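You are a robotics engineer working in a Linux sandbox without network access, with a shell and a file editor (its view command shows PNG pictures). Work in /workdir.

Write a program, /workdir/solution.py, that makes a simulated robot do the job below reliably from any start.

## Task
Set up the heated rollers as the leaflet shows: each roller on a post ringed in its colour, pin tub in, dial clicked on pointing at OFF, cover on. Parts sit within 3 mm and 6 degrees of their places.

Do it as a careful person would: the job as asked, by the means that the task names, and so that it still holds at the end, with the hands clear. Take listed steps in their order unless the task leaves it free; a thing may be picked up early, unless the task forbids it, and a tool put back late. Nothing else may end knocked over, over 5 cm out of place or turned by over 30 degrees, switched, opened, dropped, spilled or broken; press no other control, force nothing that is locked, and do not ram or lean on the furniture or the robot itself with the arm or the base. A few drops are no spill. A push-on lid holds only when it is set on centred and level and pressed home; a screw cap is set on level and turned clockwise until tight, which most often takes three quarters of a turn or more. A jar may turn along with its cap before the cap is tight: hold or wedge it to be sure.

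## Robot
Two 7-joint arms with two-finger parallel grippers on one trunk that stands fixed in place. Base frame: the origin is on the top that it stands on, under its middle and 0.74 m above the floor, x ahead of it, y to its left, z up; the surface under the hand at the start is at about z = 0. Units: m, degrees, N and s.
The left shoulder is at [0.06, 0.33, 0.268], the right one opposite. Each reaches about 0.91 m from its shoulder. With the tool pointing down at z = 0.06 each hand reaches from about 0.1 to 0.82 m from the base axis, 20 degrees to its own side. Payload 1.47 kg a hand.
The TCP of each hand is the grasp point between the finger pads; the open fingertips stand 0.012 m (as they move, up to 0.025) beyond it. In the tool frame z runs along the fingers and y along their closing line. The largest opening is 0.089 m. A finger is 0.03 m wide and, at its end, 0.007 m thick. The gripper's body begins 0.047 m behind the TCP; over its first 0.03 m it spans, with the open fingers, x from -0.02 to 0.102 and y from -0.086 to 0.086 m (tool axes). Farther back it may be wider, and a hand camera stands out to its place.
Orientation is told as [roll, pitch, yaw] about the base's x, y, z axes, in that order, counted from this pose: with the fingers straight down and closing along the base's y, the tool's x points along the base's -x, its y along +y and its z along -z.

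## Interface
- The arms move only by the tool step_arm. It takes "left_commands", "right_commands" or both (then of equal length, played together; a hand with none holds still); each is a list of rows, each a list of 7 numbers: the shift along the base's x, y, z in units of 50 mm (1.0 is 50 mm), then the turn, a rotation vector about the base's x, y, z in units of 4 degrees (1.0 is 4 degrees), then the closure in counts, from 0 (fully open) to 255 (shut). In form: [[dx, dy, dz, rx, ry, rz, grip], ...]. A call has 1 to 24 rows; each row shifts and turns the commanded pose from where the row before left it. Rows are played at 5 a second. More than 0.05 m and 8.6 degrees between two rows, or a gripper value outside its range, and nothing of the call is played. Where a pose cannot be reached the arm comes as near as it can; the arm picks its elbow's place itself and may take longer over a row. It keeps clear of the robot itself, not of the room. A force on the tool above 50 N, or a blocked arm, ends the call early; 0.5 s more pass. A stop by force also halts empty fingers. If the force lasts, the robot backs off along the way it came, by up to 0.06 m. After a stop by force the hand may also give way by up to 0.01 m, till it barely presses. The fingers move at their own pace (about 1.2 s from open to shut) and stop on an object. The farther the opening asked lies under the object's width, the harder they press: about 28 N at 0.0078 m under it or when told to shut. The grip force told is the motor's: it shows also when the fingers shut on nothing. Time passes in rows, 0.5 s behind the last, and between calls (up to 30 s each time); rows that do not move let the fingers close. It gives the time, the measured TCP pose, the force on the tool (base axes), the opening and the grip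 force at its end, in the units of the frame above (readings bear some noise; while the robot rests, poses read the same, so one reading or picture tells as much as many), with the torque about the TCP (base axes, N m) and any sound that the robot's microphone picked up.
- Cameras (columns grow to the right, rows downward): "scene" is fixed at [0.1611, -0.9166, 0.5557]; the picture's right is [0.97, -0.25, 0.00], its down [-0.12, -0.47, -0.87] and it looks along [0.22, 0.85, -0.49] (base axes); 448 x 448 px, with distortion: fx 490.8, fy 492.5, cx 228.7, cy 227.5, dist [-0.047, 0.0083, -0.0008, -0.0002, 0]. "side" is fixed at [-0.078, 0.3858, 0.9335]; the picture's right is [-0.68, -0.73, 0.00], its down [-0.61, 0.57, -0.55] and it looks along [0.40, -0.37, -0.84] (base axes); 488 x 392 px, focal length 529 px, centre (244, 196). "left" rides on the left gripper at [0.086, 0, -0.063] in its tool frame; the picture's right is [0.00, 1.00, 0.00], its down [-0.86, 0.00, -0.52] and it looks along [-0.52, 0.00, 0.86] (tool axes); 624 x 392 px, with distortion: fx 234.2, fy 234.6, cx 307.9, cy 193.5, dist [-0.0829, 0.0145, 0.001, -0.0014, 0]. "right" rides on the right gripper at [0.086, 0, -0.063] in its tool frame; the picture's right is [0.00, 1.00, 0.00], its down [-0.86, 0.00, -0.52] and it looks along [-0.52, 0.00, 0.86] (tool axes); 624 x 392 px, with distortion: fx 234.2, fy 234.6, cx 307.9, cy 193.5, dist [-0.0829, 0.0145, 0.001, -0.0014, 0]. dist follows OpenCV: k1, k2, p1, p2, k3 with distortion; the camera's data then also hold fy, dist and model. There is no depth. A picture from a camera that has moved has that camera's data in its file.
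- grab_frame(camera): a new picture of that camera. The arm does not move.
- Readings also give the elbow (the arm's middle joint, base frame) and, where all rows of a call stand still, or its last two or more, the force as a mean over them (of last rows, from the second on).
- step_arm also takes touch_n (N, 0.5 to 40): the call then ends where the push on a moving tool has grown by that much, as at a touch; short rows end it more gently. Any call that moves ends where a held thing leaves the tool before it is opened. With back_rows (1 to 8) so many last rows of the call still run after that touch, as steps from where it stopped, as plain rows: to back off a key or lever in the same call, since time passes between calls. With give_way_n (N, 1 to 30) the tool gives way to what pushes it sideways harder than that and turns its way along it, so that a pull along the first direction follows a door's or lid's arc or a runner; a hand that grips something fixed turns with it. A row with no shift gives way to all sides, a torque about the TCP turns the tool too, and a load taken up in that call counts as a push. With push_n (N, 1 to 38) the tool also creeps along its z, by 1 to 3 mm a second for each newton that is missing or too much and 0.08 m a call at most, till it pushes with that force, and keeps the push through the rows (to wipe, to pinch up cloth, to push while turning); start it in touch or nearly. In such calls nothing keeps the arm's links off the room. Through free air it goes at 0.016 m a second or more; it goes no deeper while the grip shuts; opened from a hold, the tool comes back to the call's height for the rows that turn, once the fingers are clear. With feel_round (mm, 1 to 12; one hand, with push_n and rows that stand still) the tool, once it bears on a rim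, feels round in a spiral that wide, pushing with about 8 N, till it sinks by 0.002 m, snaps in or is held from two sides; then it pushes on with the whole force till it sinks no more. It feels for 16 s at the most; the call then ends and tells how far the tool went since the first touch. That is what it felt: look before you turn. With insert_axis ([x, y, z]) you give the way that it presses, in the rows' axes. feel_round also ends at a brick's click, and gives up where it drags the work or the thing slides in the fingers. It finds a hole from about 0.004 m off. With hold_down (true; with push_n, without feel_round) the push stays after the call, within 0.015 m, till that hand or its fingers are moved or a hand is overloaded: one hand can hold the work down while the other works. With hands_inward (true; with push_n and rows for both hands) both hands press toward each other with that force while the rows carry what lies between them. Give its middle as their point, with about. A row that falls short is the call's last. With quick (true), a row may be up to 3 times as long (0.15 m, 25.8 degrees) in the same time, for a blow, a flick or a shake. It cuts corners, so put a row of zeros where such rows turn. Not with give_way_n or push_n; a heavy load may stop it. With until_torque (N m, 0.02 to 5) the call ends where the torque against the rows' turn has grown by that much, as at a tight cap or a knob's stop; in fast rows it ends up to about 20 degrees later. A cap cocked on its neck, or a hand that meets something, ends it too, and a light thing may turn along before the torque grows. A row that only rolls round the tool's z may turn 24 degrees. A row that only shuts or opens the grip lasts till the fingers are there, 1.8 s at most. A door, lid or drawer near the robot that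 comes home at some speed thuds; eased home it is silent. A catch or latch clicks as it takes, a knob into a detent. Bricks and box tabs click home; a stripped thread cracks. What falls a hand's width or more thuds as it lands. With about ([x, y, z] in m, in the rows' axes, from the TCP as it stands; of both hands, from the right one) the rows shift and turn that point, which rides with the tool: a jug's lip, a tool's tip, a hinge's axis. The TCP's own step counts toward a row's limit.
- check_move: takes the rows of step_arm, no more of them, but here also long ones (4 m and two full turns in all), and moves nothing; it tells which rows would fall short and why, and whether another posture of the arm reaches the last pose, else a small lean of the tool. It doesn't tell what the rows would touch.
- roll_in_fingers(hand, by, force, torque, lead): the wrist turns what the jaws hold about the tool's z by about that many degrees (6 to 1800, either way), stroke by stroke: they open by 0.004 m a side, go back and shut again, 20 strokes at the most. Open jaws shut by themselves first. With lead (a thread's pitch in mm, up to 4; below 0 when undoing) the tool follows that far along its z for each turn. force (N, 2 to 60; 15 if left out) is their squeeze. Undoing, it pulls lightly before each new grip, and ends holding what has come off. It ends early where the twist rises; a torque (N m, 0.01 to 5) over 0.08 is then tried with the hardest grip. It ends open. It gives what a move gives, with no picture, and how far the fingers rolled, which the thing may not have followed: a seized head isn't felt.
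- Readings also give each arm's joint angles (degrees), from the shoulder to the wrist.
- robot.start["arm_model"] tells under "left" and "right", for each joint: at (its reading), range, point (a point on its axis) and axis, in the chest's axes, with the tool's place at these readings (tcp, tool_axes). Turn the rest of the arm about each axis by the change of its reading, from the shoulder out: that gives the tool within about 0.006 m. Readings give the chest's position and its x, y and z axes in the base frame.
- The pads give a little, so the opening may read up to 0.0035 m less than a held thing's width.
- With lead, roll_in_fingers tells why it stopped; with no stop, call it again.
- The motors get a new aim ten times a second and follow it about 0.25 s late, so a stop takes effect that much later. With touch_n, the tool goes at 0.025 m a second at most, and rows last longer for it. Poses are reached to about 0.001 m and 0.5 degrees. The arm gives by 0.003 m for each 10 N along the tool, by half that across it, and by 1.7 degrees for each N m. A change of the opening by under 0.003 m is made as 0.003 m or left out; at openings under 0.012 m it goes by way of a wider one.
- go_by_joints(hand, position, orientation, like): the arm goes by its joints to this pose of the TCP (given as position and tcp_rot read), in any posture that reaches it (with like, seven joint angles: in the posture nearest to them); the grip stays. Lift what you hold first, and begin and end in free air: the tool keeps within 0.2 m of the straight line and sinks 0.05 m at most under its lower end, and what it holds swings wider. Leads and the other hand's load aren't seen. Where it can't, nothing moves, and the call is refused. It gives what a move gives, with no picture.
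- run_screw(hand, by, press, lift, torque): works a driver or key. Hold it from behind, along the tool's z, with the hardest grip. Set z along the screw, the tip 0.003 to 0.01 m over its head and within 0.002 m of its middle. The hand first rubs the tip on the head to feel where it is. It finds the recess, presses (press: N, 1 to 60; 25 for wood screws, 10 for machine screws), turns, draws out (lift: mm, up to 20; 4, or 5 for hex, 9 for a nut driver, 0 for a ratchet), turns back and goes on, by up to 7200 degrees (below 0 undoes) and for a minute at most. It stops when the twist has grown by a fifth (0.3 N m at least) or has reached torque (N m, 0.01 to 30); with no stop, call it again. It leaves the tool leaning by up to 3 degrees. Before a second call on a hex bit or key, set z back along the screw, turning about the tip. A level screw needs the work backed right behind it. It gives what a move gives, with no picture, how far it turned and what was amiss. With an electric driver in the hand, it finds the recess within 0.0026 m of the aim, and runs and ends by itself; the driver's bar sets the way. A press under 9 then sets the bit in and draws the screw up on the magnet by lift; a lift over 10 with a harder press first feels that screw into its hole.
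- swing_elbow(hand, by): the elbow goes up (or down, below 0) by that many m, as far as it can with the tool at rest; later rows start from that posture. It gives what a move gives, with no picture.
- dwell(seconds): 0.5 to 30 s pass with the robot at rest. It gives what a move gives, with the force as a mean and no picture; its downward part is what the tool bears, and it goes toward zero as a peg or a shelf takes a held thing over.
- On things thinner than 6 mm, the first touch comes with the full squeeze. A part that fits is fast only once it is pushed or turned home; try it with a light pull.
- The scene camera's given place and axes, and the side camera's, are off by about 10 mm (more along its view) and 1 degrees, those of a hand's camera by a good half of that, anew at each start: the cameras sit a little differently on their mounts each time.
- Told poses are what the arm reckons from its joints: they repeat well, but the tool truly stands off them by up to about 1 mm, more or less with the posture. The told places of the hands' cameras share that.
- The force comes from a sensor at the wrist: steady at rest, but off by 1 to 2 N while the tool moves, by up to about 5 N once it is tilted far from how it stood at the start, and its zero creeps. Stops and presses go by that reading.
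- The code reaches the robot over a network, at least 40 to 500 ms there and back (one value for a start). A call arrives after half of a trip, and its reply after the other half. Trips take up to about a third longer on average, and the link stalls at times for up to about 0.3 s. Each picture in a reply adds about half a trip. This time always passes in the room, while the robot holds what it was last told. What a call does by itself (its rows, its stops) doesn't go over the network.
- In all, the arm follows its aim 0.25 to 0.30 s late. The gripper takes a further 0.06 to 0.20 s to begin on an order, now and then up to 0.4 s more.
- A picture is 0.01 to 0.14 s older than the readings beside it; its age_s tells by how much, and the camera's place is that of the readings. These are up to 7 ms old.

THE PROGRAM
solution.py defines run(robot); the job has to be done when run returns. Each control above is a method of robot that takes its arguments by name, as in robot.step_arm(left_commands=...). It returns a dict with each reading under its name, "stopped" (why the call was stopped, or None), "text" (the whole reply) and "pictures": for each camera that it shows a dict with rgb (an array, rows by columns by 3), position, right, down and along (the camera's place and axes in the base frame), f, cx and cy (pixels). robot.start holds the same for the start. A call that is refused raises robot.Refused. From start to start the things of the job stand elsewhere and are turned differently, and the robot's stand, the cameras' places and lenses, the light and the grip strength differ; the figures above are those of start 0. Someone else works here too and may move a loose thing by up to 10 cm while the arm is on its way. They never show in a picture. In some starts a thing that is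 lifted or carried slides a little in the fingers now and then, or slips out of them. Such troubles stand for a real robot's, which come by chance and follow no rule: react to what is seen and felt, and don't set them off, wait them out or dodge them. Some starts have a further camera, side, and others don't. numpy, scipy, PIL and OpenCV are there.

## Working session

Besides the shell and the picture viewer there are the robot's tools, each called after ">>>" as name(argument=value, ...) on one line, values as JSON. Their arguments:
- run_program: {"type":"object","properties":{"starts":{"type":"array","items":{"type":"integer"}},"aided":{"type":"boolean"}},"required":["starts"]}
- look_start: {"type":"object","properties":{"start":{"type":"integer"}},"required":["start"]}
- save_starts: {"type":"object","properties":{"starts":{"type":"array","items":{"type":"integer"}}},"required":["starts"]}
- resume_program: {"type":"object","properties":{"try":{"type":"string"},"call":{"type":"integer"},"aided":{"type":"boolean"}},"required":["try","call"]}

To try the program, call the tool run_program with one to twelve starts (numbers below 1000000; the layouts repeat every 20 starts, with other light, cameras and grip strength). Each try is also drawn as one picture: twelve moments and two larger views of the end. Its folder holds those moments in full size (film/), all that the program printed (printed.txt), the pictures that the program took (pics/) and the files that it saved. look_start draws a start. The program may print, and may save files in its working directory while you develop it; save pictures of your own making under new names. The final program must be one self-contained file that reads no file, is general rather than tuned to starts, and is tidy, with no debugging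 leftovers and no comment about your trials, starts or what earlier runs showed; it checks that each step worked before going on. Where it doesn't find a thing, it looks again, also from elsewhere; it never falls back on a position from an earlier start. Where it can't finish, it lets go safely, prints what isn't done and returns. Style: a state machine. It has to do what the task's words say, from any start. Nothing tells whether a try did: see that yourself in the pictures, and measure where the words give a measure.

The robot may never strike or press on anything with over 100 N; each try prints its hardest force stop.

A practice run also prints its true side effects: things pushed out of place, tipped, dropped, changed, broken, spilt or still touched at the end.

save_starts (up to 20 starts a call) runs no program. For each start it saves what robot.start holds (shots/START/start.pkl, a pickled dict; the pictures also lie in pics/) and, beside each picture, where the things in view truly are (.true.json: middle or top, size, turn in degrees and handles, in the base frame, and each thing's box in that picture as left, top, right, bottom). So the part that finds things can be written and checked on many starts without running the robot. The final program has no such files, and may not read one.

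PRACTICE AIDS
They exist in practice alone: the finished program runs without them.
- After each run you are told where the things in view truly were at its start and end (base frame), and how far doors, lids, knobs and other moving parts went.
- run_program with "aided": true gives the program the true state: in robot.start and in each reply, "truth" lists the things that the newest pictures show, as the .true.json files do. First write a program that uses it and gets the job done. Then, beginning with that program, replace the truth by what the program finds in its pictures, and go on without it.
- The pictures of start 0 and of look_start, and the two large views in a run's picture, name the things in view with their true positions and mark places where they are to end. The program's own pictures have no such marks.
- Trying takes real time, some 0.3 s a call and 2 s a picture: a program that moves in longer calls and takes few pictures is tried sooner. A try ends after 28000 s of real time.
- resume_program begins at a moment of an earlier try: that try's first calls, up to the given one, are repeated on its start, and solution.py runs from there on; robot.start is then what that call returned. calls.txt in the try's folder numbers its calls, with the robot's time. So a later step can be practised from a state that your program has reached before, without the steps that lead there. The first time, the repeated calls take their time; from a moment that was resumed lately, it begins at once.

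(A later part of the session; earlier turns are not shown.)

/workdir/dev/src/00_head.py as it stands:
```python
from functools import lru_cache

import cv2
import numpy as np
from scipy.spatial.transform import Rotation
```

View /workdir/view/a.png

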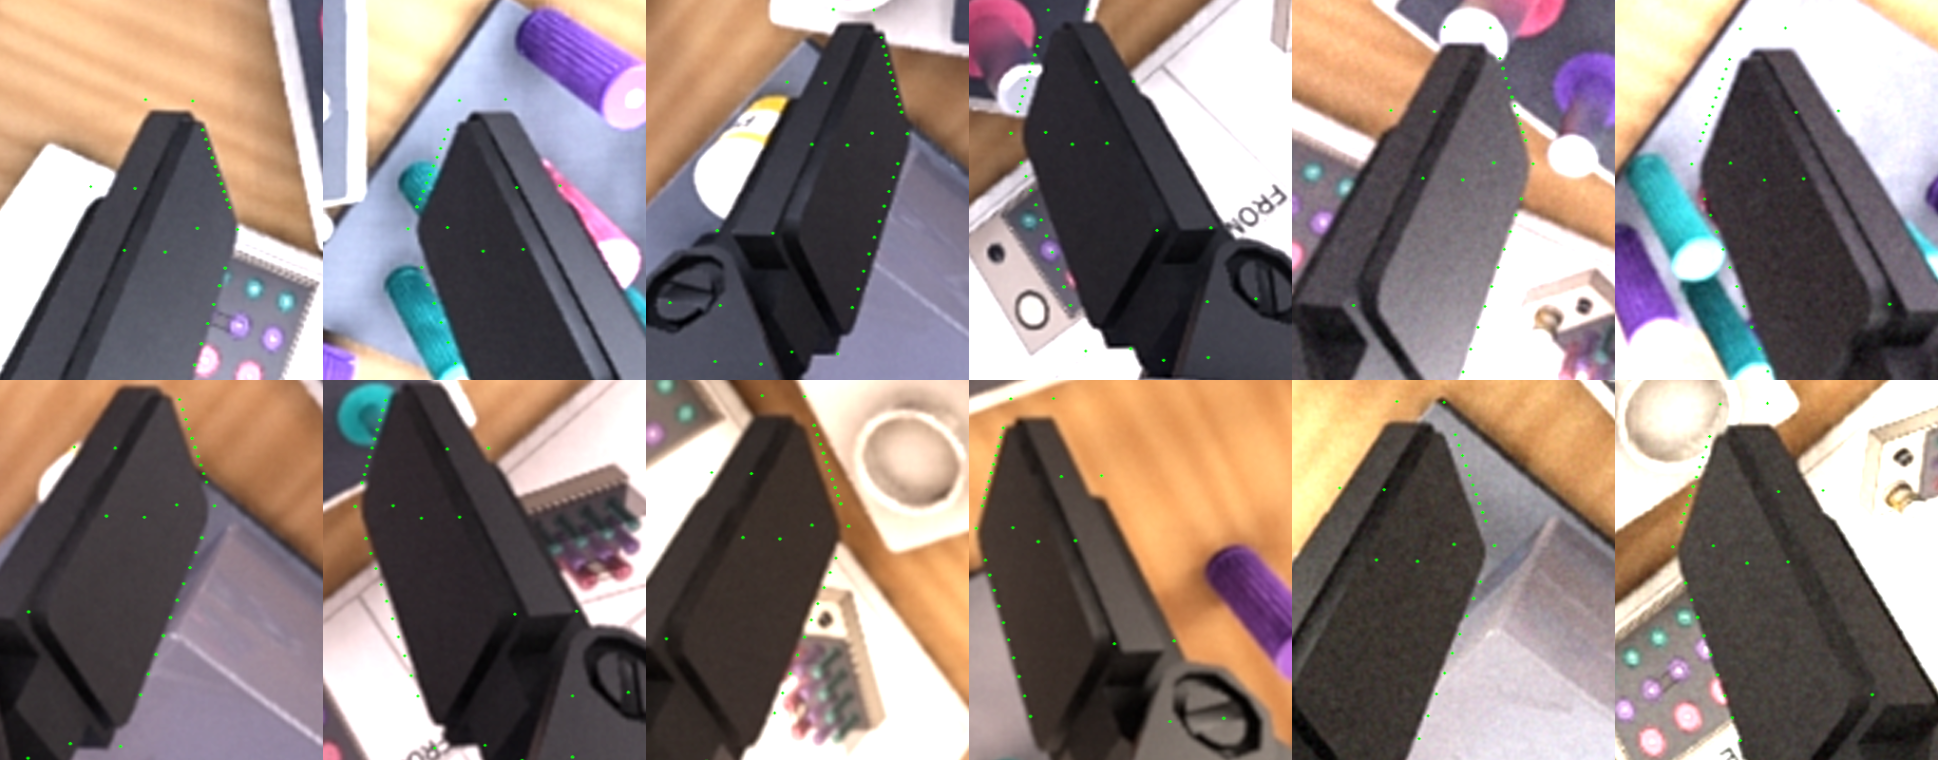

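```bash
cd /workdir; ls; ls dev src runs; wc -l src/*.py dev/*.py; cat src/00_head.py src/10_geometry.py src/20_gripper.py
```

```text
dev
pics
runs
shots
solution.py
start0
view
dev:
base.py
cal_0.pkl
cal_14.pkl
cal_2.pkl
cal_5.pkl
dims.py
go.py
kin.py
mont.py
off.py
src
t1.py
vis0.py

runs:
002_start0
003_start0
004_start0
004_start14
004_start2
004_start5
   35 dev/base.py
   41 dev/dims.py
   32 dev/go.py
   36 dev/kin.py
   12 dev/mont.py
   29 dev/off.py
   14 dev/t1.py
   26 dev/vis0.py
  225 totalls: cannot access 'src': No such file or directory
wc: 'src/*.py': No such file or directory
cat: src/00_head.py: No such file or directory
cat: src/10_geometry.py: No such file or directory
cat: src/20_gripper.py: No such file or directory
```

```bash
cd /workdir; cat src/30_view.py src/40_heater.py
```

```text
cat: src/30_view.py: No such file or directory
cat: src/40_heater.py: No such file or directory
```

```bash
cd /workdir; cat dev/base.py dev/kin.py dev/go.py dev/off.py dev/mont.py; cat solution.py | tail -60
```

```text
import numpy as np, cv2, time, pickle
from scipy.spatial.transform import Rotation as Rot
R0=np.diag([-1.,1.,-1.])
def toolR(rpy): return Rot.from_euler('xyz',rpy,degrees=True).as_matrix()@R0
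def rpy(R): return Rot.from_matrix(R@R0.T).as_euler('xyz',degrees=True)
class Bot:
    def __init__(s,robot):
        s.r=robot; s.last=robot.start; s.grip={'left':0,'right':0}; s.n=0
        s.cmd={h:s.pose(h) for h in s.grip}
    def pose(s,h): return np.array(s.last[h+'_position']),toolR(s.last[h+'_tcp_rot'])
    def show(s,tag,h):
        p,R=s.pose(h); L=s.last
        print(tag,h,L[h+'_position'],L[h+'_tcp_rot'],'err',np.round((p-s.cmd[h][0])*1000,1),'F',L[h+'_contact_force'],'w',L[h+'_gripper_width'],L[h+'_grasp_force'],L['stopped'],'t',L['clock'],L[h+'_joint angles'],{k:v for k,v in L.items() if not k.startswith(('left_','right_','chest')) and k not in('text','pictures','truth','clock','stopped') and 'allow' not in k})
    def move(s,h,p=None,R=None,grip=None,step=0.04,hold=0,**kw):
        p0,Rc=s.cmd[h]
        p=p0 if p is None else np.array(p); R=Rc if R is None else R
        if grip is not None: s.grip[h]=grip
        d=p-p0; w=Rot.from_matrix(R@Rc.T).as_rotvec(degrees=True)
        n=int(max(1,np.ceil(np.linalg.norm(d)/step),np.ceil(np.linalg.norm(w)/8)))
        rows=[[float(x) for x in [*(d/n/0.05),*(w/n/4),s.grip[h]]]]*n+[[0,0,0,0,0,0,s.grip[h]]]*hold
        s.cmd[h]=(p,R)
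        while rows:
            s.last=s.r.step_arm(**{h+'_commands':rows[:24]},**kw); rows=rows[24:]
            s.show('move',h)
            if s.last['stopped']: s.cmd[h]=s.pose(h); break
        return s.last
    def dwell(s,h,t=0.5):
        s.last=s.r.dwell(seconds=t); s.show('dwell',h)
    def snap(s,cam,name=None):
        r=s.r.grab_frame(camera=cam); s.n+=1
        pic=r['pictures'][cam]
        name=name or 'v%02d'%s.n
        cv2.imwrite(name+'.png',pic['rgb'][...,::-1])
        pickle.dump(dict(pic=dict(pic),cam=cam,read={k:v for k,v in s.last.items() if k not in('pictures',)},truth=r.get('truth')),open(name+'.pkl','wb'))
        return pic
import numpy as np
from scipy.spatial.transform import Rotation as Rot
def skew(a):
    return np.array([[0,-a[2],a[1]],[a[2],0,-a[0]],[-a[1],a[0],0]])
class Kin:
    def __init__(s,start,side):
        m=start['arm_model'][side]; c=np.array(start['chest position']); A=np.array(start['chest axes']).T
        s.at=np.radians(m['at']); s.lim=np.radians(m['range'])
        s.pts=np.array(m['point'])@A.T+c; ax=np.array(m['axis'])@A.T; s.ax=ax/np.linalg.norm(ax,axis=1)[:,None]
        s.tcp=A@m['tcp']+c; s.R=A@Rot.from_matrix(np.array(m['tool_axes']).T).as_matrix()
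        s.K=np.array([skew(a) for a in s.ax]); s.K2=s.K@s.K
    def fk(s,q):
        q=np.atleast_2d(q); d=q-s.at; n=len(q)
        R=np.broadcast_to(np.eye(3),(n,3,3)); t=np.zeros((n,3)); P=np.empty((n,7,3)); A=np.empty((n,7,3))
        for j in range(7):
            P[:,j]=R@s.pts[j]+t; A[:,j]=R@s.ax[j]
            R=R@(np.eye(3)+np.sin(d[:,j])[:,None,None]*s.K[j]+(1-np.cos(d[:,j]))[:,None,None]*s.K2[j])
            t=P[:,j]-R@s.pts[j]
        return R@s.tcp+t,R@s.R,P,A
    def ik(s,q,p,R,iters=40,pull=0.0):
        q=np.array(np.atleast_2d(q),float)
        for it in range(iters):
            pp,RR,P,A=s.fk(q)
            e=np.c_[p-pp,0.3*Rot.from_matrix(R@RR.transpose(0,2,1)).as_rotvec()]
            J=np.concatenate([np.cross(A,pp[:,None]-P),0.3*A],2).transpose(0,2,1)
            Jp=J.transpose(0,2,1)@np.linalg.inv(J@J.transpose(0,2,1)+1e-4*np.eye(6))
            dq=(Jp@e[...,None])[...,0]
            if pull and it<iters-8:
                g=np.zeros_like(q); g[:,2]=-pull*q[:,2]
                m=np.radians(20)
                g[:,:6]+=(np.maximum(0,s.lim[:,0]+m-q)-np.maximum(0,q-s.lim[:,1]+m))[:,:6]*3
                dq+=g-(Jp@(J@g[...,None]))[...,0]
            dq*=np.minimum(1,0.4/np.maximum(1e-9,np.abs(dq).max(1)))[:,None]
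            q+=dq
            if pull: q[:,[0,2,4,6]]=(q[:,[0,2,4,6]]+np.pi)%(2*np.pi)-np.pi
        return q,np.linalg.norm(e,axis=1)
MOUNT_P=np.array([0.086,0,-0.063])
MOUNT_R=np.array([[0,1,0],[-0.8563,0,-0.5165],[-0.5165,0,0.8563]]).T
def view_pose(c,t,heading):
    a=np.array(t,float)-c; a/=np.linalg.norm(a)
    d=-np.array([np.cos(heading),np.sin(heading),0]); d-=a*(a@d); d/=np.linalg.norm(d)
    R=np.c_[np.cross(d,a),d,a]@MOUNT_R.T
    R=Rot.from_matrix(R).as_matrix()
    return np.array(c)-R@MOUNT_P,R
def postures(k,side,p,R,qnow):
    az=np.arctan2(p[1]-k.pts[0,1],p[0]-k.pts[0,0])*(1 if side=='right' else -1)
    az=np.degrees(az)
    seeds=[[az+d*0.5,-10,-d,120,w,v,s] for d in(0,) for w,v in((0,70),(90,40),(-90,40),(170,-30),(-170,-30)) for s in(-120,0,120)]
    q,e=k.ik(np.radians(seeds),p,R,50,0.2)
    ok=(e<5e-4)&(q>k.lim[:,0]+0.1).all(1)&(q<k.lim[:,1]-0.1).all(1)
    q=q[ok]
    if not len(q): return q,[]
    P=k.fk(q)[2]
    cost=np.abs(q-qnow).max(1)*0.3+np.abs(q[:,2])+0.5*np.abs(q[:,4])+20*np.maximum(0,0.42-P[:,3,2])+2*np.maximum(0,-q[:,1]-0.9)
    o=np.argsort(cost); return q[o],cost[o]
def go(b,K,h,poses):
    qnow=np.radians(b.last[h+'_joint angles']); c=[]
    for p,R in poses:
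        q,cost=postures(K[h],h,p,R,qnow)
        if len(q): c.append((cost[0],q[0],p,R))
    c.sort(key=lambda x:x[0])
    for cost,q,p,R in c[:4]:
        t=time.time(); t0=b.last['clock']
        try: b.last=b.r.go_by_joints(hand=h,position=[float(x) for x in p],orientation=[float(x) for x in rpy(R)],like=[float(x) for x in np.degrees(q)])
        except b.r.Refused as e: print('refused',h,np.round(p,3),np.round(np.degrees(qnow)),np.round(np.degrees(q)),e); continue
        b.cmd[h]=(p,R); b.show('go',h); print('   asked',np.round(np.degrees(q),1),'dq max %.0f'%np.degrees(np.abs(q-qnow).max()),'sim %.1f real %.1f'%(b.last['clock']-t0,time.time()-t))
        return True
    print('NO WAY',h,poses[0][0]); return False
import glob,pickle,sys,os,json,time
_d=os.path.dirname(os.path.abspath(__file__))
for _f in sorted(glob.glob(_d+'/src/*.py')): exec(compile(open(_f).read(),_f,'exec'),globals())
sys.path.insert(0,_d)
from mont import mont
np.set_printoptions(precision=4,suppress=True,linewidth=170)
def load(run,pat='v*.pkl'):
    D=[pickle.load(open(f,'rb')) for f in sorted(glob.glob(run+'/'+pat))]
    cams={}
    for c in('left','right'):
        p=[d['pic'] for d in D if d.get('cam','right')==c]
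        if p: cams[c]=Camera(neutral_gain(p[:1]))
    V=[]
    for d in D:
        c=d.get('cam','right'); r=d['read']
        tool=Pose(r[c+'_position'],Rotation.from_euler('xyz',r[c+'_tcp_rot'],degrees=True).as_matrix()@TOOL_DOWN)
        v=View(d['pic'],cams[c],tool,r[c+'_gripper_width']); v.side=c; v.d=d; V.append(v)
    return V
def truth(start):
    T=[]
    for c in('scene','left','right','side'):
        for t in json.load(open(f'/workdir/shots/{start%20}/pics/000_{c}.true.json'))['things']:
            if not any(u['name']==t['name'] and u['centre']==t['centre'] for u in T): T.append(t)
    return T
def draw(v,pts,k=2,im=None,col=(0,255,0)):
    if im is None: im=cv2.resize(v.rgb[...,::-1],None,fx=k,fy=k,interpolation=cv2.INTER_CUBIC)
    for u in v.project(np.reshape(pts,(-1,3))):
        if np.abs(u).max()<2000: cv2.circle(im,tuple(np.round(((u+0.5)*k-0.5)*16).astype(int).tolist()),14,col,-1,cv2.LINE_AA,4)
    return im
import sys, cv2, numpy as np
def mont(files, out, cols=3, scale=1.0, interp=cv2.INTER_CUBIC):
    ims=[cv2.imread(f) if isinstance(f,str) else f for f in files]
    ims=[cv2.resize(i,None,fx=scale,fy=scale,interpolation=interp if scale>=1 else cv2.INTER_AREA) for i in ims if i is not None]
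    h=max(i.shape[0] for i in ims); w=max(i.shape[1] for i in ims)
    rows=(len(ims)+cols-1)//cols
    M=np.zeros((rows*h,cols*w,3),np.uint8)
    for k,i in enumerate(ims):
        r,c=divmod(k,cols); M[r*h:r*h+i.shape[0],c*w:c*w+i.shape[1]]=i
    cv2.imwrite(out,M)
if __name__=='__main__':
    mont(sys.argv[4:],sys.argv[1],int(sys.argv[2]),float(sys.argv[3]))
                g[:,:6]+=(np.maximum(0,s.lim[:,0]+m-q)-np.maximum(0,q-s.lim[:,1]+m))[:,:6]*3
                dq+=g-(Jp@(J@g[...,None]))[...,0]
            dq*=np.minimum(1,0.4/np.maximum(1e-9,np.abs(dq).max(1)))[:,None]
            q+=dq
            if pull: q[:,[0,2,4,6]]=(q[:,[0,2,4,6]]+np.pi)%(2*np.pi)-np.pi
        return q,np.linalg.norm(e,axis=1)
MOUNT_P=np.array([0.086,0,-0.063])
MOUNT_R=np.array([[0,1,0],[-0.8563,0,-0.5165],[-0.5165,0,0.8563]]).T
def view_pose(c,t,heading):
    a=np.array(t,float)-c; a/=np.linalg.norm(a)
    d=-np.array([np.cos(heading),np.sin(heading),0]); d-=a*(a@d); d/=np.linalg.norm(d)
    R=np.c_[np.cross(d,a),d,a]@MOUNT_R.T
    R=Rot.from_matrix(R).as_matrix()
    return np.array(c)-R@MOUNT_P,R
def postures(k,side,p,R,qnow):
    az=np.arctan2(p[1]-k.pts[0,1],p[0]-k.pts[0,0])*(1 if side=='right' else -1)
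    az=np.degrees(az)
    seeds=[[az+d*0.5,-10,-d,120,w,v,s] for d in(0,) for w,v in((0,70),(90,40),(-90,40),(170,-30),(-170,-30)) for s in(-120,0,120)]
    q,e=k.ik(np.radians(seeds),p,R,50,0.2)
    ok=(e<5e-4)&(q>k.lim[:,0]+0.1).all(1)&(q<k.lim[:,1]-0.1).all(1)
    q=q[ok]
    if not len(q): return q,[]
    P=k.fk(q)[2]
    cost=np.abs(q-qnow).max(1)*0.3+np.abs(q[:,2])+0.5*np.abs(q[:,4])+20*np.maximum(0,0.42-P[:,3,2])+2*np.maximum(0,-q[:,1]-0.9)
    o=np.argsort(cost); return q[o],cost[o]
def go(b,K,h,poses):
    qnow=np.radians(b.last[h+'_joint angles']); c=[]
    for p,R in poses:
        q,cost=postures(K[h],h,p,R,qnow)
        if len(q): c.append((cost[0],q[0],p,R))
    c.sort(key=lambda x:x[0])
    for cost,q,p,R in c[:4]:
        t=time.time(); t0=b.last['clock']
        try: b.last=b.r.go_by_joints(hand=h,position=[float(x) for x in p],orientation=[float(x) for x in rpy(R)],like=[float(x) for x in np.degrees(q)])
        except b.r.Refused as e: print('refused',h,np.round(p,3),np.round(np.degrees(qnow)),np.round(np.degrees(q)),e); continue
        b.cmd[h]=(p,R); b.show('go',h); print('   asked',np.round(np.degrees(q),1),'dq max %.0f'%np.degrees(np.abs(q-qnow).max()),'sim %.1f real %.1f'%(b.last['clock']-t0,time.time()-t))
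        return True
    print('NO WAY',h,poses[0][0]); return False
def run(robot):
    b=Bot(robot); K={h:Kin(robot.start,h) for h in('left','right')}
    H=[t for t in robot.start['truth'] if t['name']=='roller heater'][0]
    hc=np.array([*H['centre'][:2],0.04])
    def park(h):
        s=1 if h=='left' else -1
        go(b,K,h,[(np.array([0.33,s*0.52,0.36]),toolR([0,0,y])) for y in(90,180,-90)])
    def look(h,c,t,heads=range(0,360,45)):
        if go(b,K,h,[view_pose(np.array(c),t,np.radians(a)) for a in heads]):
            b.move(h); b.snap(h)
    for h in('left','right'):
        p=b.cmd[h][0]; b.move(h,[p[0],p[1],max(p[2],0.34)])
    park('left')
    for h,s in(('right',-1),('left',1)):
        look(h,[0.33,0.05*s,0.46],[0.31,0,0])
        for a in (0,90,180,270):
            a=a+(45 if h=='left' else -45)+(-90 if h=='right' else 90)
            d=np.array([np.cos(np.radians(a)),np.sin(np.radians(a)),0])
            look(h,hc+0.07*d+[0,0,0.29],hc,[a-15,a,a+15])
        for c in ([0.45,0.2],[0.22,0.17],[0.3,0.32],[0.45,0.45],[0.25,0.52]):
            c=np.array([c[0],s*c[1],0.42]); look(h,c,[0.5*c[0]+0.16,0.7*c[1]+s*0.1,0])
        park(h)
```

```bash
cd /workdir/dev; cat src/00_head.py src/10_geometry.py src/20_gripper.py
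```

```text
from functools import lru_cache

import cv2
import numpy as np
from scipy.spatial.transform import Rotation

# ---------------------------------------------------------------- geometry

X_AXIS, Y_AXIS, UP = np.eye(3)


def unit(v):
    v = np.asarray(v, float)
    return v / np.maximum(np.linalg.norm(v, axis=-1, keepdims=True), 1e-12)


def turn(rotvec):
    return Rotation.from_rotvec(rotvec).as_matrix()


def turn_between(a, b):
    """The shortest rotation that takes the unit vector a to b."""
    axis = np.cross(a, b)
    angle = np.arctan2(np.linalg.norm(axis), a @ b)
    if np.linalg.norm(axis) < 1e-9:
        axis = np.cross(a, np.eye(3)[np.argmin(np.abs(a))])
    return turn(unit(axis) * angle)


def degrees_between(a, b):
    return float(np.degrees(np.arccos(np.clip(unit(a) @ unit(b), -1, 1))))


def circle(count):
    angle = (np.arange(count) + 0.5) * 2 * np.pi / count
    return np.c_[np.cos(angle), np.sin(angle), np.zeros(count)]


def grid(*axes):
    return np.stack(np.meshgrid(*axes, indexing="ij"), -1).reshape(-1, len(axes))


class Pose:
    """A place p and axes R (as columns)."""

    def __init__(self, p=(0, 0, 0), R=np.eye(3)):
        self.p = np.array(p, float)
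        self.R = np.array(R, float)

    @staticmethod
    def flat(x, y, yaw, z=0.0):
        return Pose((x, y, z), turn(UP * yaw))

    def __matmul__(self, other):
        return Pose(self.at(other.p), self.R @ other.R)

    def at(self, points):
        return np.asarray(points) @ self.R.T + self.p

    def local(self, points):
        return (np.asarray(points) - self.p) @ self.R

    def inverse(self):
        return Pose(-self.p @ self.R, self.R.T)

    def shifted(self, by):
        return Pose(self.p + by, self.R)

    def nudged(self, step):
        """Shifted by step[:3] and turned about its own place by step[3:]."""
        return Pose(self.p + step[:3], turn(step[3:6]) @ self.R)

    def step_to(self, other):
        return np.r_[other.p - self.p, Rotation.from_matrix(other.R @ self.R.T).as_rotvec()]

    @property
    def axis(self):
        return self.R[:, 2]

    @property
    def tilt(self):
        return degrees_between(self.axis, UP)


def outside_distance(excess):
    """Signed distance of a box-like solid from the excess over each of its half sizes."""
    return np.linalg.norm(np.maximum(excess, 0), axis=-1) + np.minimum(excess.max(-1), 0)


class Box:
    def __init__(self, frame, low, high):
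        self.half = (np.array(high) - low) / 2
        self.pose = frame @ Pose((np.array(high) + low) / 2)
        self.radius = np.linalg.norm(self.half)

    def distance(self, points):
        return outside_distance(np.abs(self.pose.local(points)) - self.half)

    def corners(self):
        return self.pose.at(grid(*[(-h, h) for h in self.half]))

    def skin(self, spacing):
        counts = np.ceil(2 * self.half / spacing).astype(int) + 1
        points = grid(*[np.linspace(-h, h, n) for h, n in zip(self.half, counts)])
        return self.pose.at(points[(np.abs(points) > self.half - 1e-9).any(1)])


class Cylinder:
    """Stands along its frame's z axis, from low to high."""

    def __init__(self, frame, radius, low, high):
        self.half = np.array([radius, (high - low) / 2])
        self.pose = frame @ Pose(UP * (high + low) / 2)
        self.radius = np.linalg.norm(self.half)

    def distance(self, points):
        q = self.pose.local(points)
        return outside_distance(np.stack([np.hypot(q[..., 0], q[..., 1]), np.abs(q[..., 2])], -1) - self.half)

    def corners(self):
        rim = circle(20) * self.half[0]
        return self.pose.at(np.r_[rim - UP * self.half[1], rim + UP * self.half[1]])

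    def skin(self, spacing):
        rim = circle(int(2 * np.pi * self.half[0] / spacing) + 4) * self.half[0]
        levels = np.linspace(-self.half[1], self.half[1], int(2 * self.half[1] / spacing) + 2)
        return self.pose.at(np.concatenate([rim + UP * z for z in levels] + [np.outer(levels[[0, -1]], UP)]))


def rod(start, end, radius):
    length = np.linalg.norm(end - start)
    return Cylinder(Pose(start, turn_between(UP, (end - start) / length)), radius, 0, length)


def distances(solids, points, far=0.05):
    """Each point's distance from the nearest solid; anything over far reads as far."""
    flat = points.reshape(-1, 3)
    nearest = np.full(len(flat), far)
    if len(flat):
        low, high = flat.min(0), flat.max(0)
        squares = (flat ** 2).sum(1)
        for solid in solids:
            centre, reach = solid.pose.p, solid.radius + far
            if np.linalg.norm(centre - np.clip(centre, low, high)) < reach:
                near = np.flatnonzero(squares - 2 * flat @ centre < reach ** 2 - centre @ centre)
                nearest[near] = np.minimum(nearest[near], solid.distance(flat[near]))
    return nearest.reshape(points.shape[:-1])


def solve_robust(misfit, start, prior, scale, rounds=4):
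    """Gauss-Newton that ignores misfits far over scale; prior(x) gives misfits in standard deviations."""
    x = np.array(start, float)
    for _ in range(rounds):
        r, s = misfit(x), prior(x)
        steps = np.eye(len(x)) * 1e-5
        J = np.stack([misfit(x + d) - r for d in steps], 1) / 1e-5
        S = np.stack([prior(x + d) - s for d in steps], 1) / 1e-5
        w = 1 / (1 + (r / scale) ** 2) ** 2
        x -= np.linalg.solve(J.T @ (J * w[:, None]) + S.T @ S, J.T @ (w * r) + S.T @ s)
    return x


# ---------------------------------------------------------------- the gripper's shape

FULL_OPENING = 0.089
TOOL_DOWN = np.diag([-1.0, 1.0, -1.0])
KNUCKLE_LENGTH = 0.055


def knuckle_angle(opening):
    return np.arcsin((opening / 2 - 0.009) / KNUCKLE_LENGTH)


def tip_reach(opening):
    """How far the fingertips stand beyond the TCP."""
    return KNUCKLE_LENGTH * np.cos(knuckle_angle(opening)) - 0.030


def link_bar(start, end, half_width, half_thickness):
    start, end = np.r_[0, start], np.r_[0, end]
    frame = Pose(start, turn_between(UP, unit(end - start)))
    low = np.array([-half_width, -half_thickness, -0.003])
    return Box(frame, low, -low + UP * np.linalg.norm(end - start))


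def finger_solids(opening):
    """Both fingers with their links, in the tool frame."""
    y, tip = opening / 2, tip_reach(opening)
    swing = knuckle_angle(opening) + np.radians(40)
    hub = np.array([0.035, -0.091])
    bulge = hub + 0.047 * np.array([np.sin(swing), np.cos(swing)])
    inner, outer = np.array([y + 0.011, tip - 0.046]), np.array([y + 0.026, tip - 0.061])
    one = [Box(Pose(), (-0.016, y, tip - 0.040), (0.016, y + 0.007, tip)),
           Box(Pose(), (-0.008, y + 0.007, tip - 0.045), (0.008, y + 0.0135, tip - 0.009)),
           link_bar(inner, (0.020, -0.076), 0.015, 0.008),
           link_bar(inner, outer, 0.007, 0.008),
           link_bar(outer, bulge, 0.006, 0.006),
           link_bar(bulge, hub, 0.006, 0.006)]
    other_side = Pose(R=turn(UP * np.pi))
    return one + [Box(other_side @ box.pose, -box.half, box.half) for box in one]


PALM_SOLIDS = [Box(Pose(), (-0.016, -0.038, -0.062), (0.016, 0.038, -0.047)),
               Box(Pose(), (-0.022, -0.052, -0.085), (0.022, 0.052, -0.062)),
               Box(Pose(), (-0.032, -0.052, -0.110), (0.032, 0.052, -0.085))]
WRIST_SOLIDS = [Cylinder(Pose(), 0.043, -0.180, -0.110),
                Box(Pose(), (-0.062, -0.016, -0.135), (-0.030, 0.016, -0.085)),
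                Box(Pose(), (0.070, -0.014, -0.082), (0.104, 0.014, -0.047)),
                rod(np.array([0.086, 0, -0.068]), np.array([0.030, 0, -0.135]), 0.007)]


@lru_cache(maxsize=None)
def gripper_skin(opening_mm):
    """Points on the hand, in the tool frame."""
    fingers = finger_solids(opening_mm / 1000)
    tips = [box.skin(0.0055) for box in fingers[0:2] + fingers[6:8]]
    rest = [solid.skin(0.016) for solid in fingers[2:6] + fingers[8:] + PALM_SOLIDS + WRIST_SOLIDS]
    points = np.concatenate(tips + rest)
    return points[distances(PALM_SOLIDS + WRIST_SOLIDS, points) > -0.002]
```

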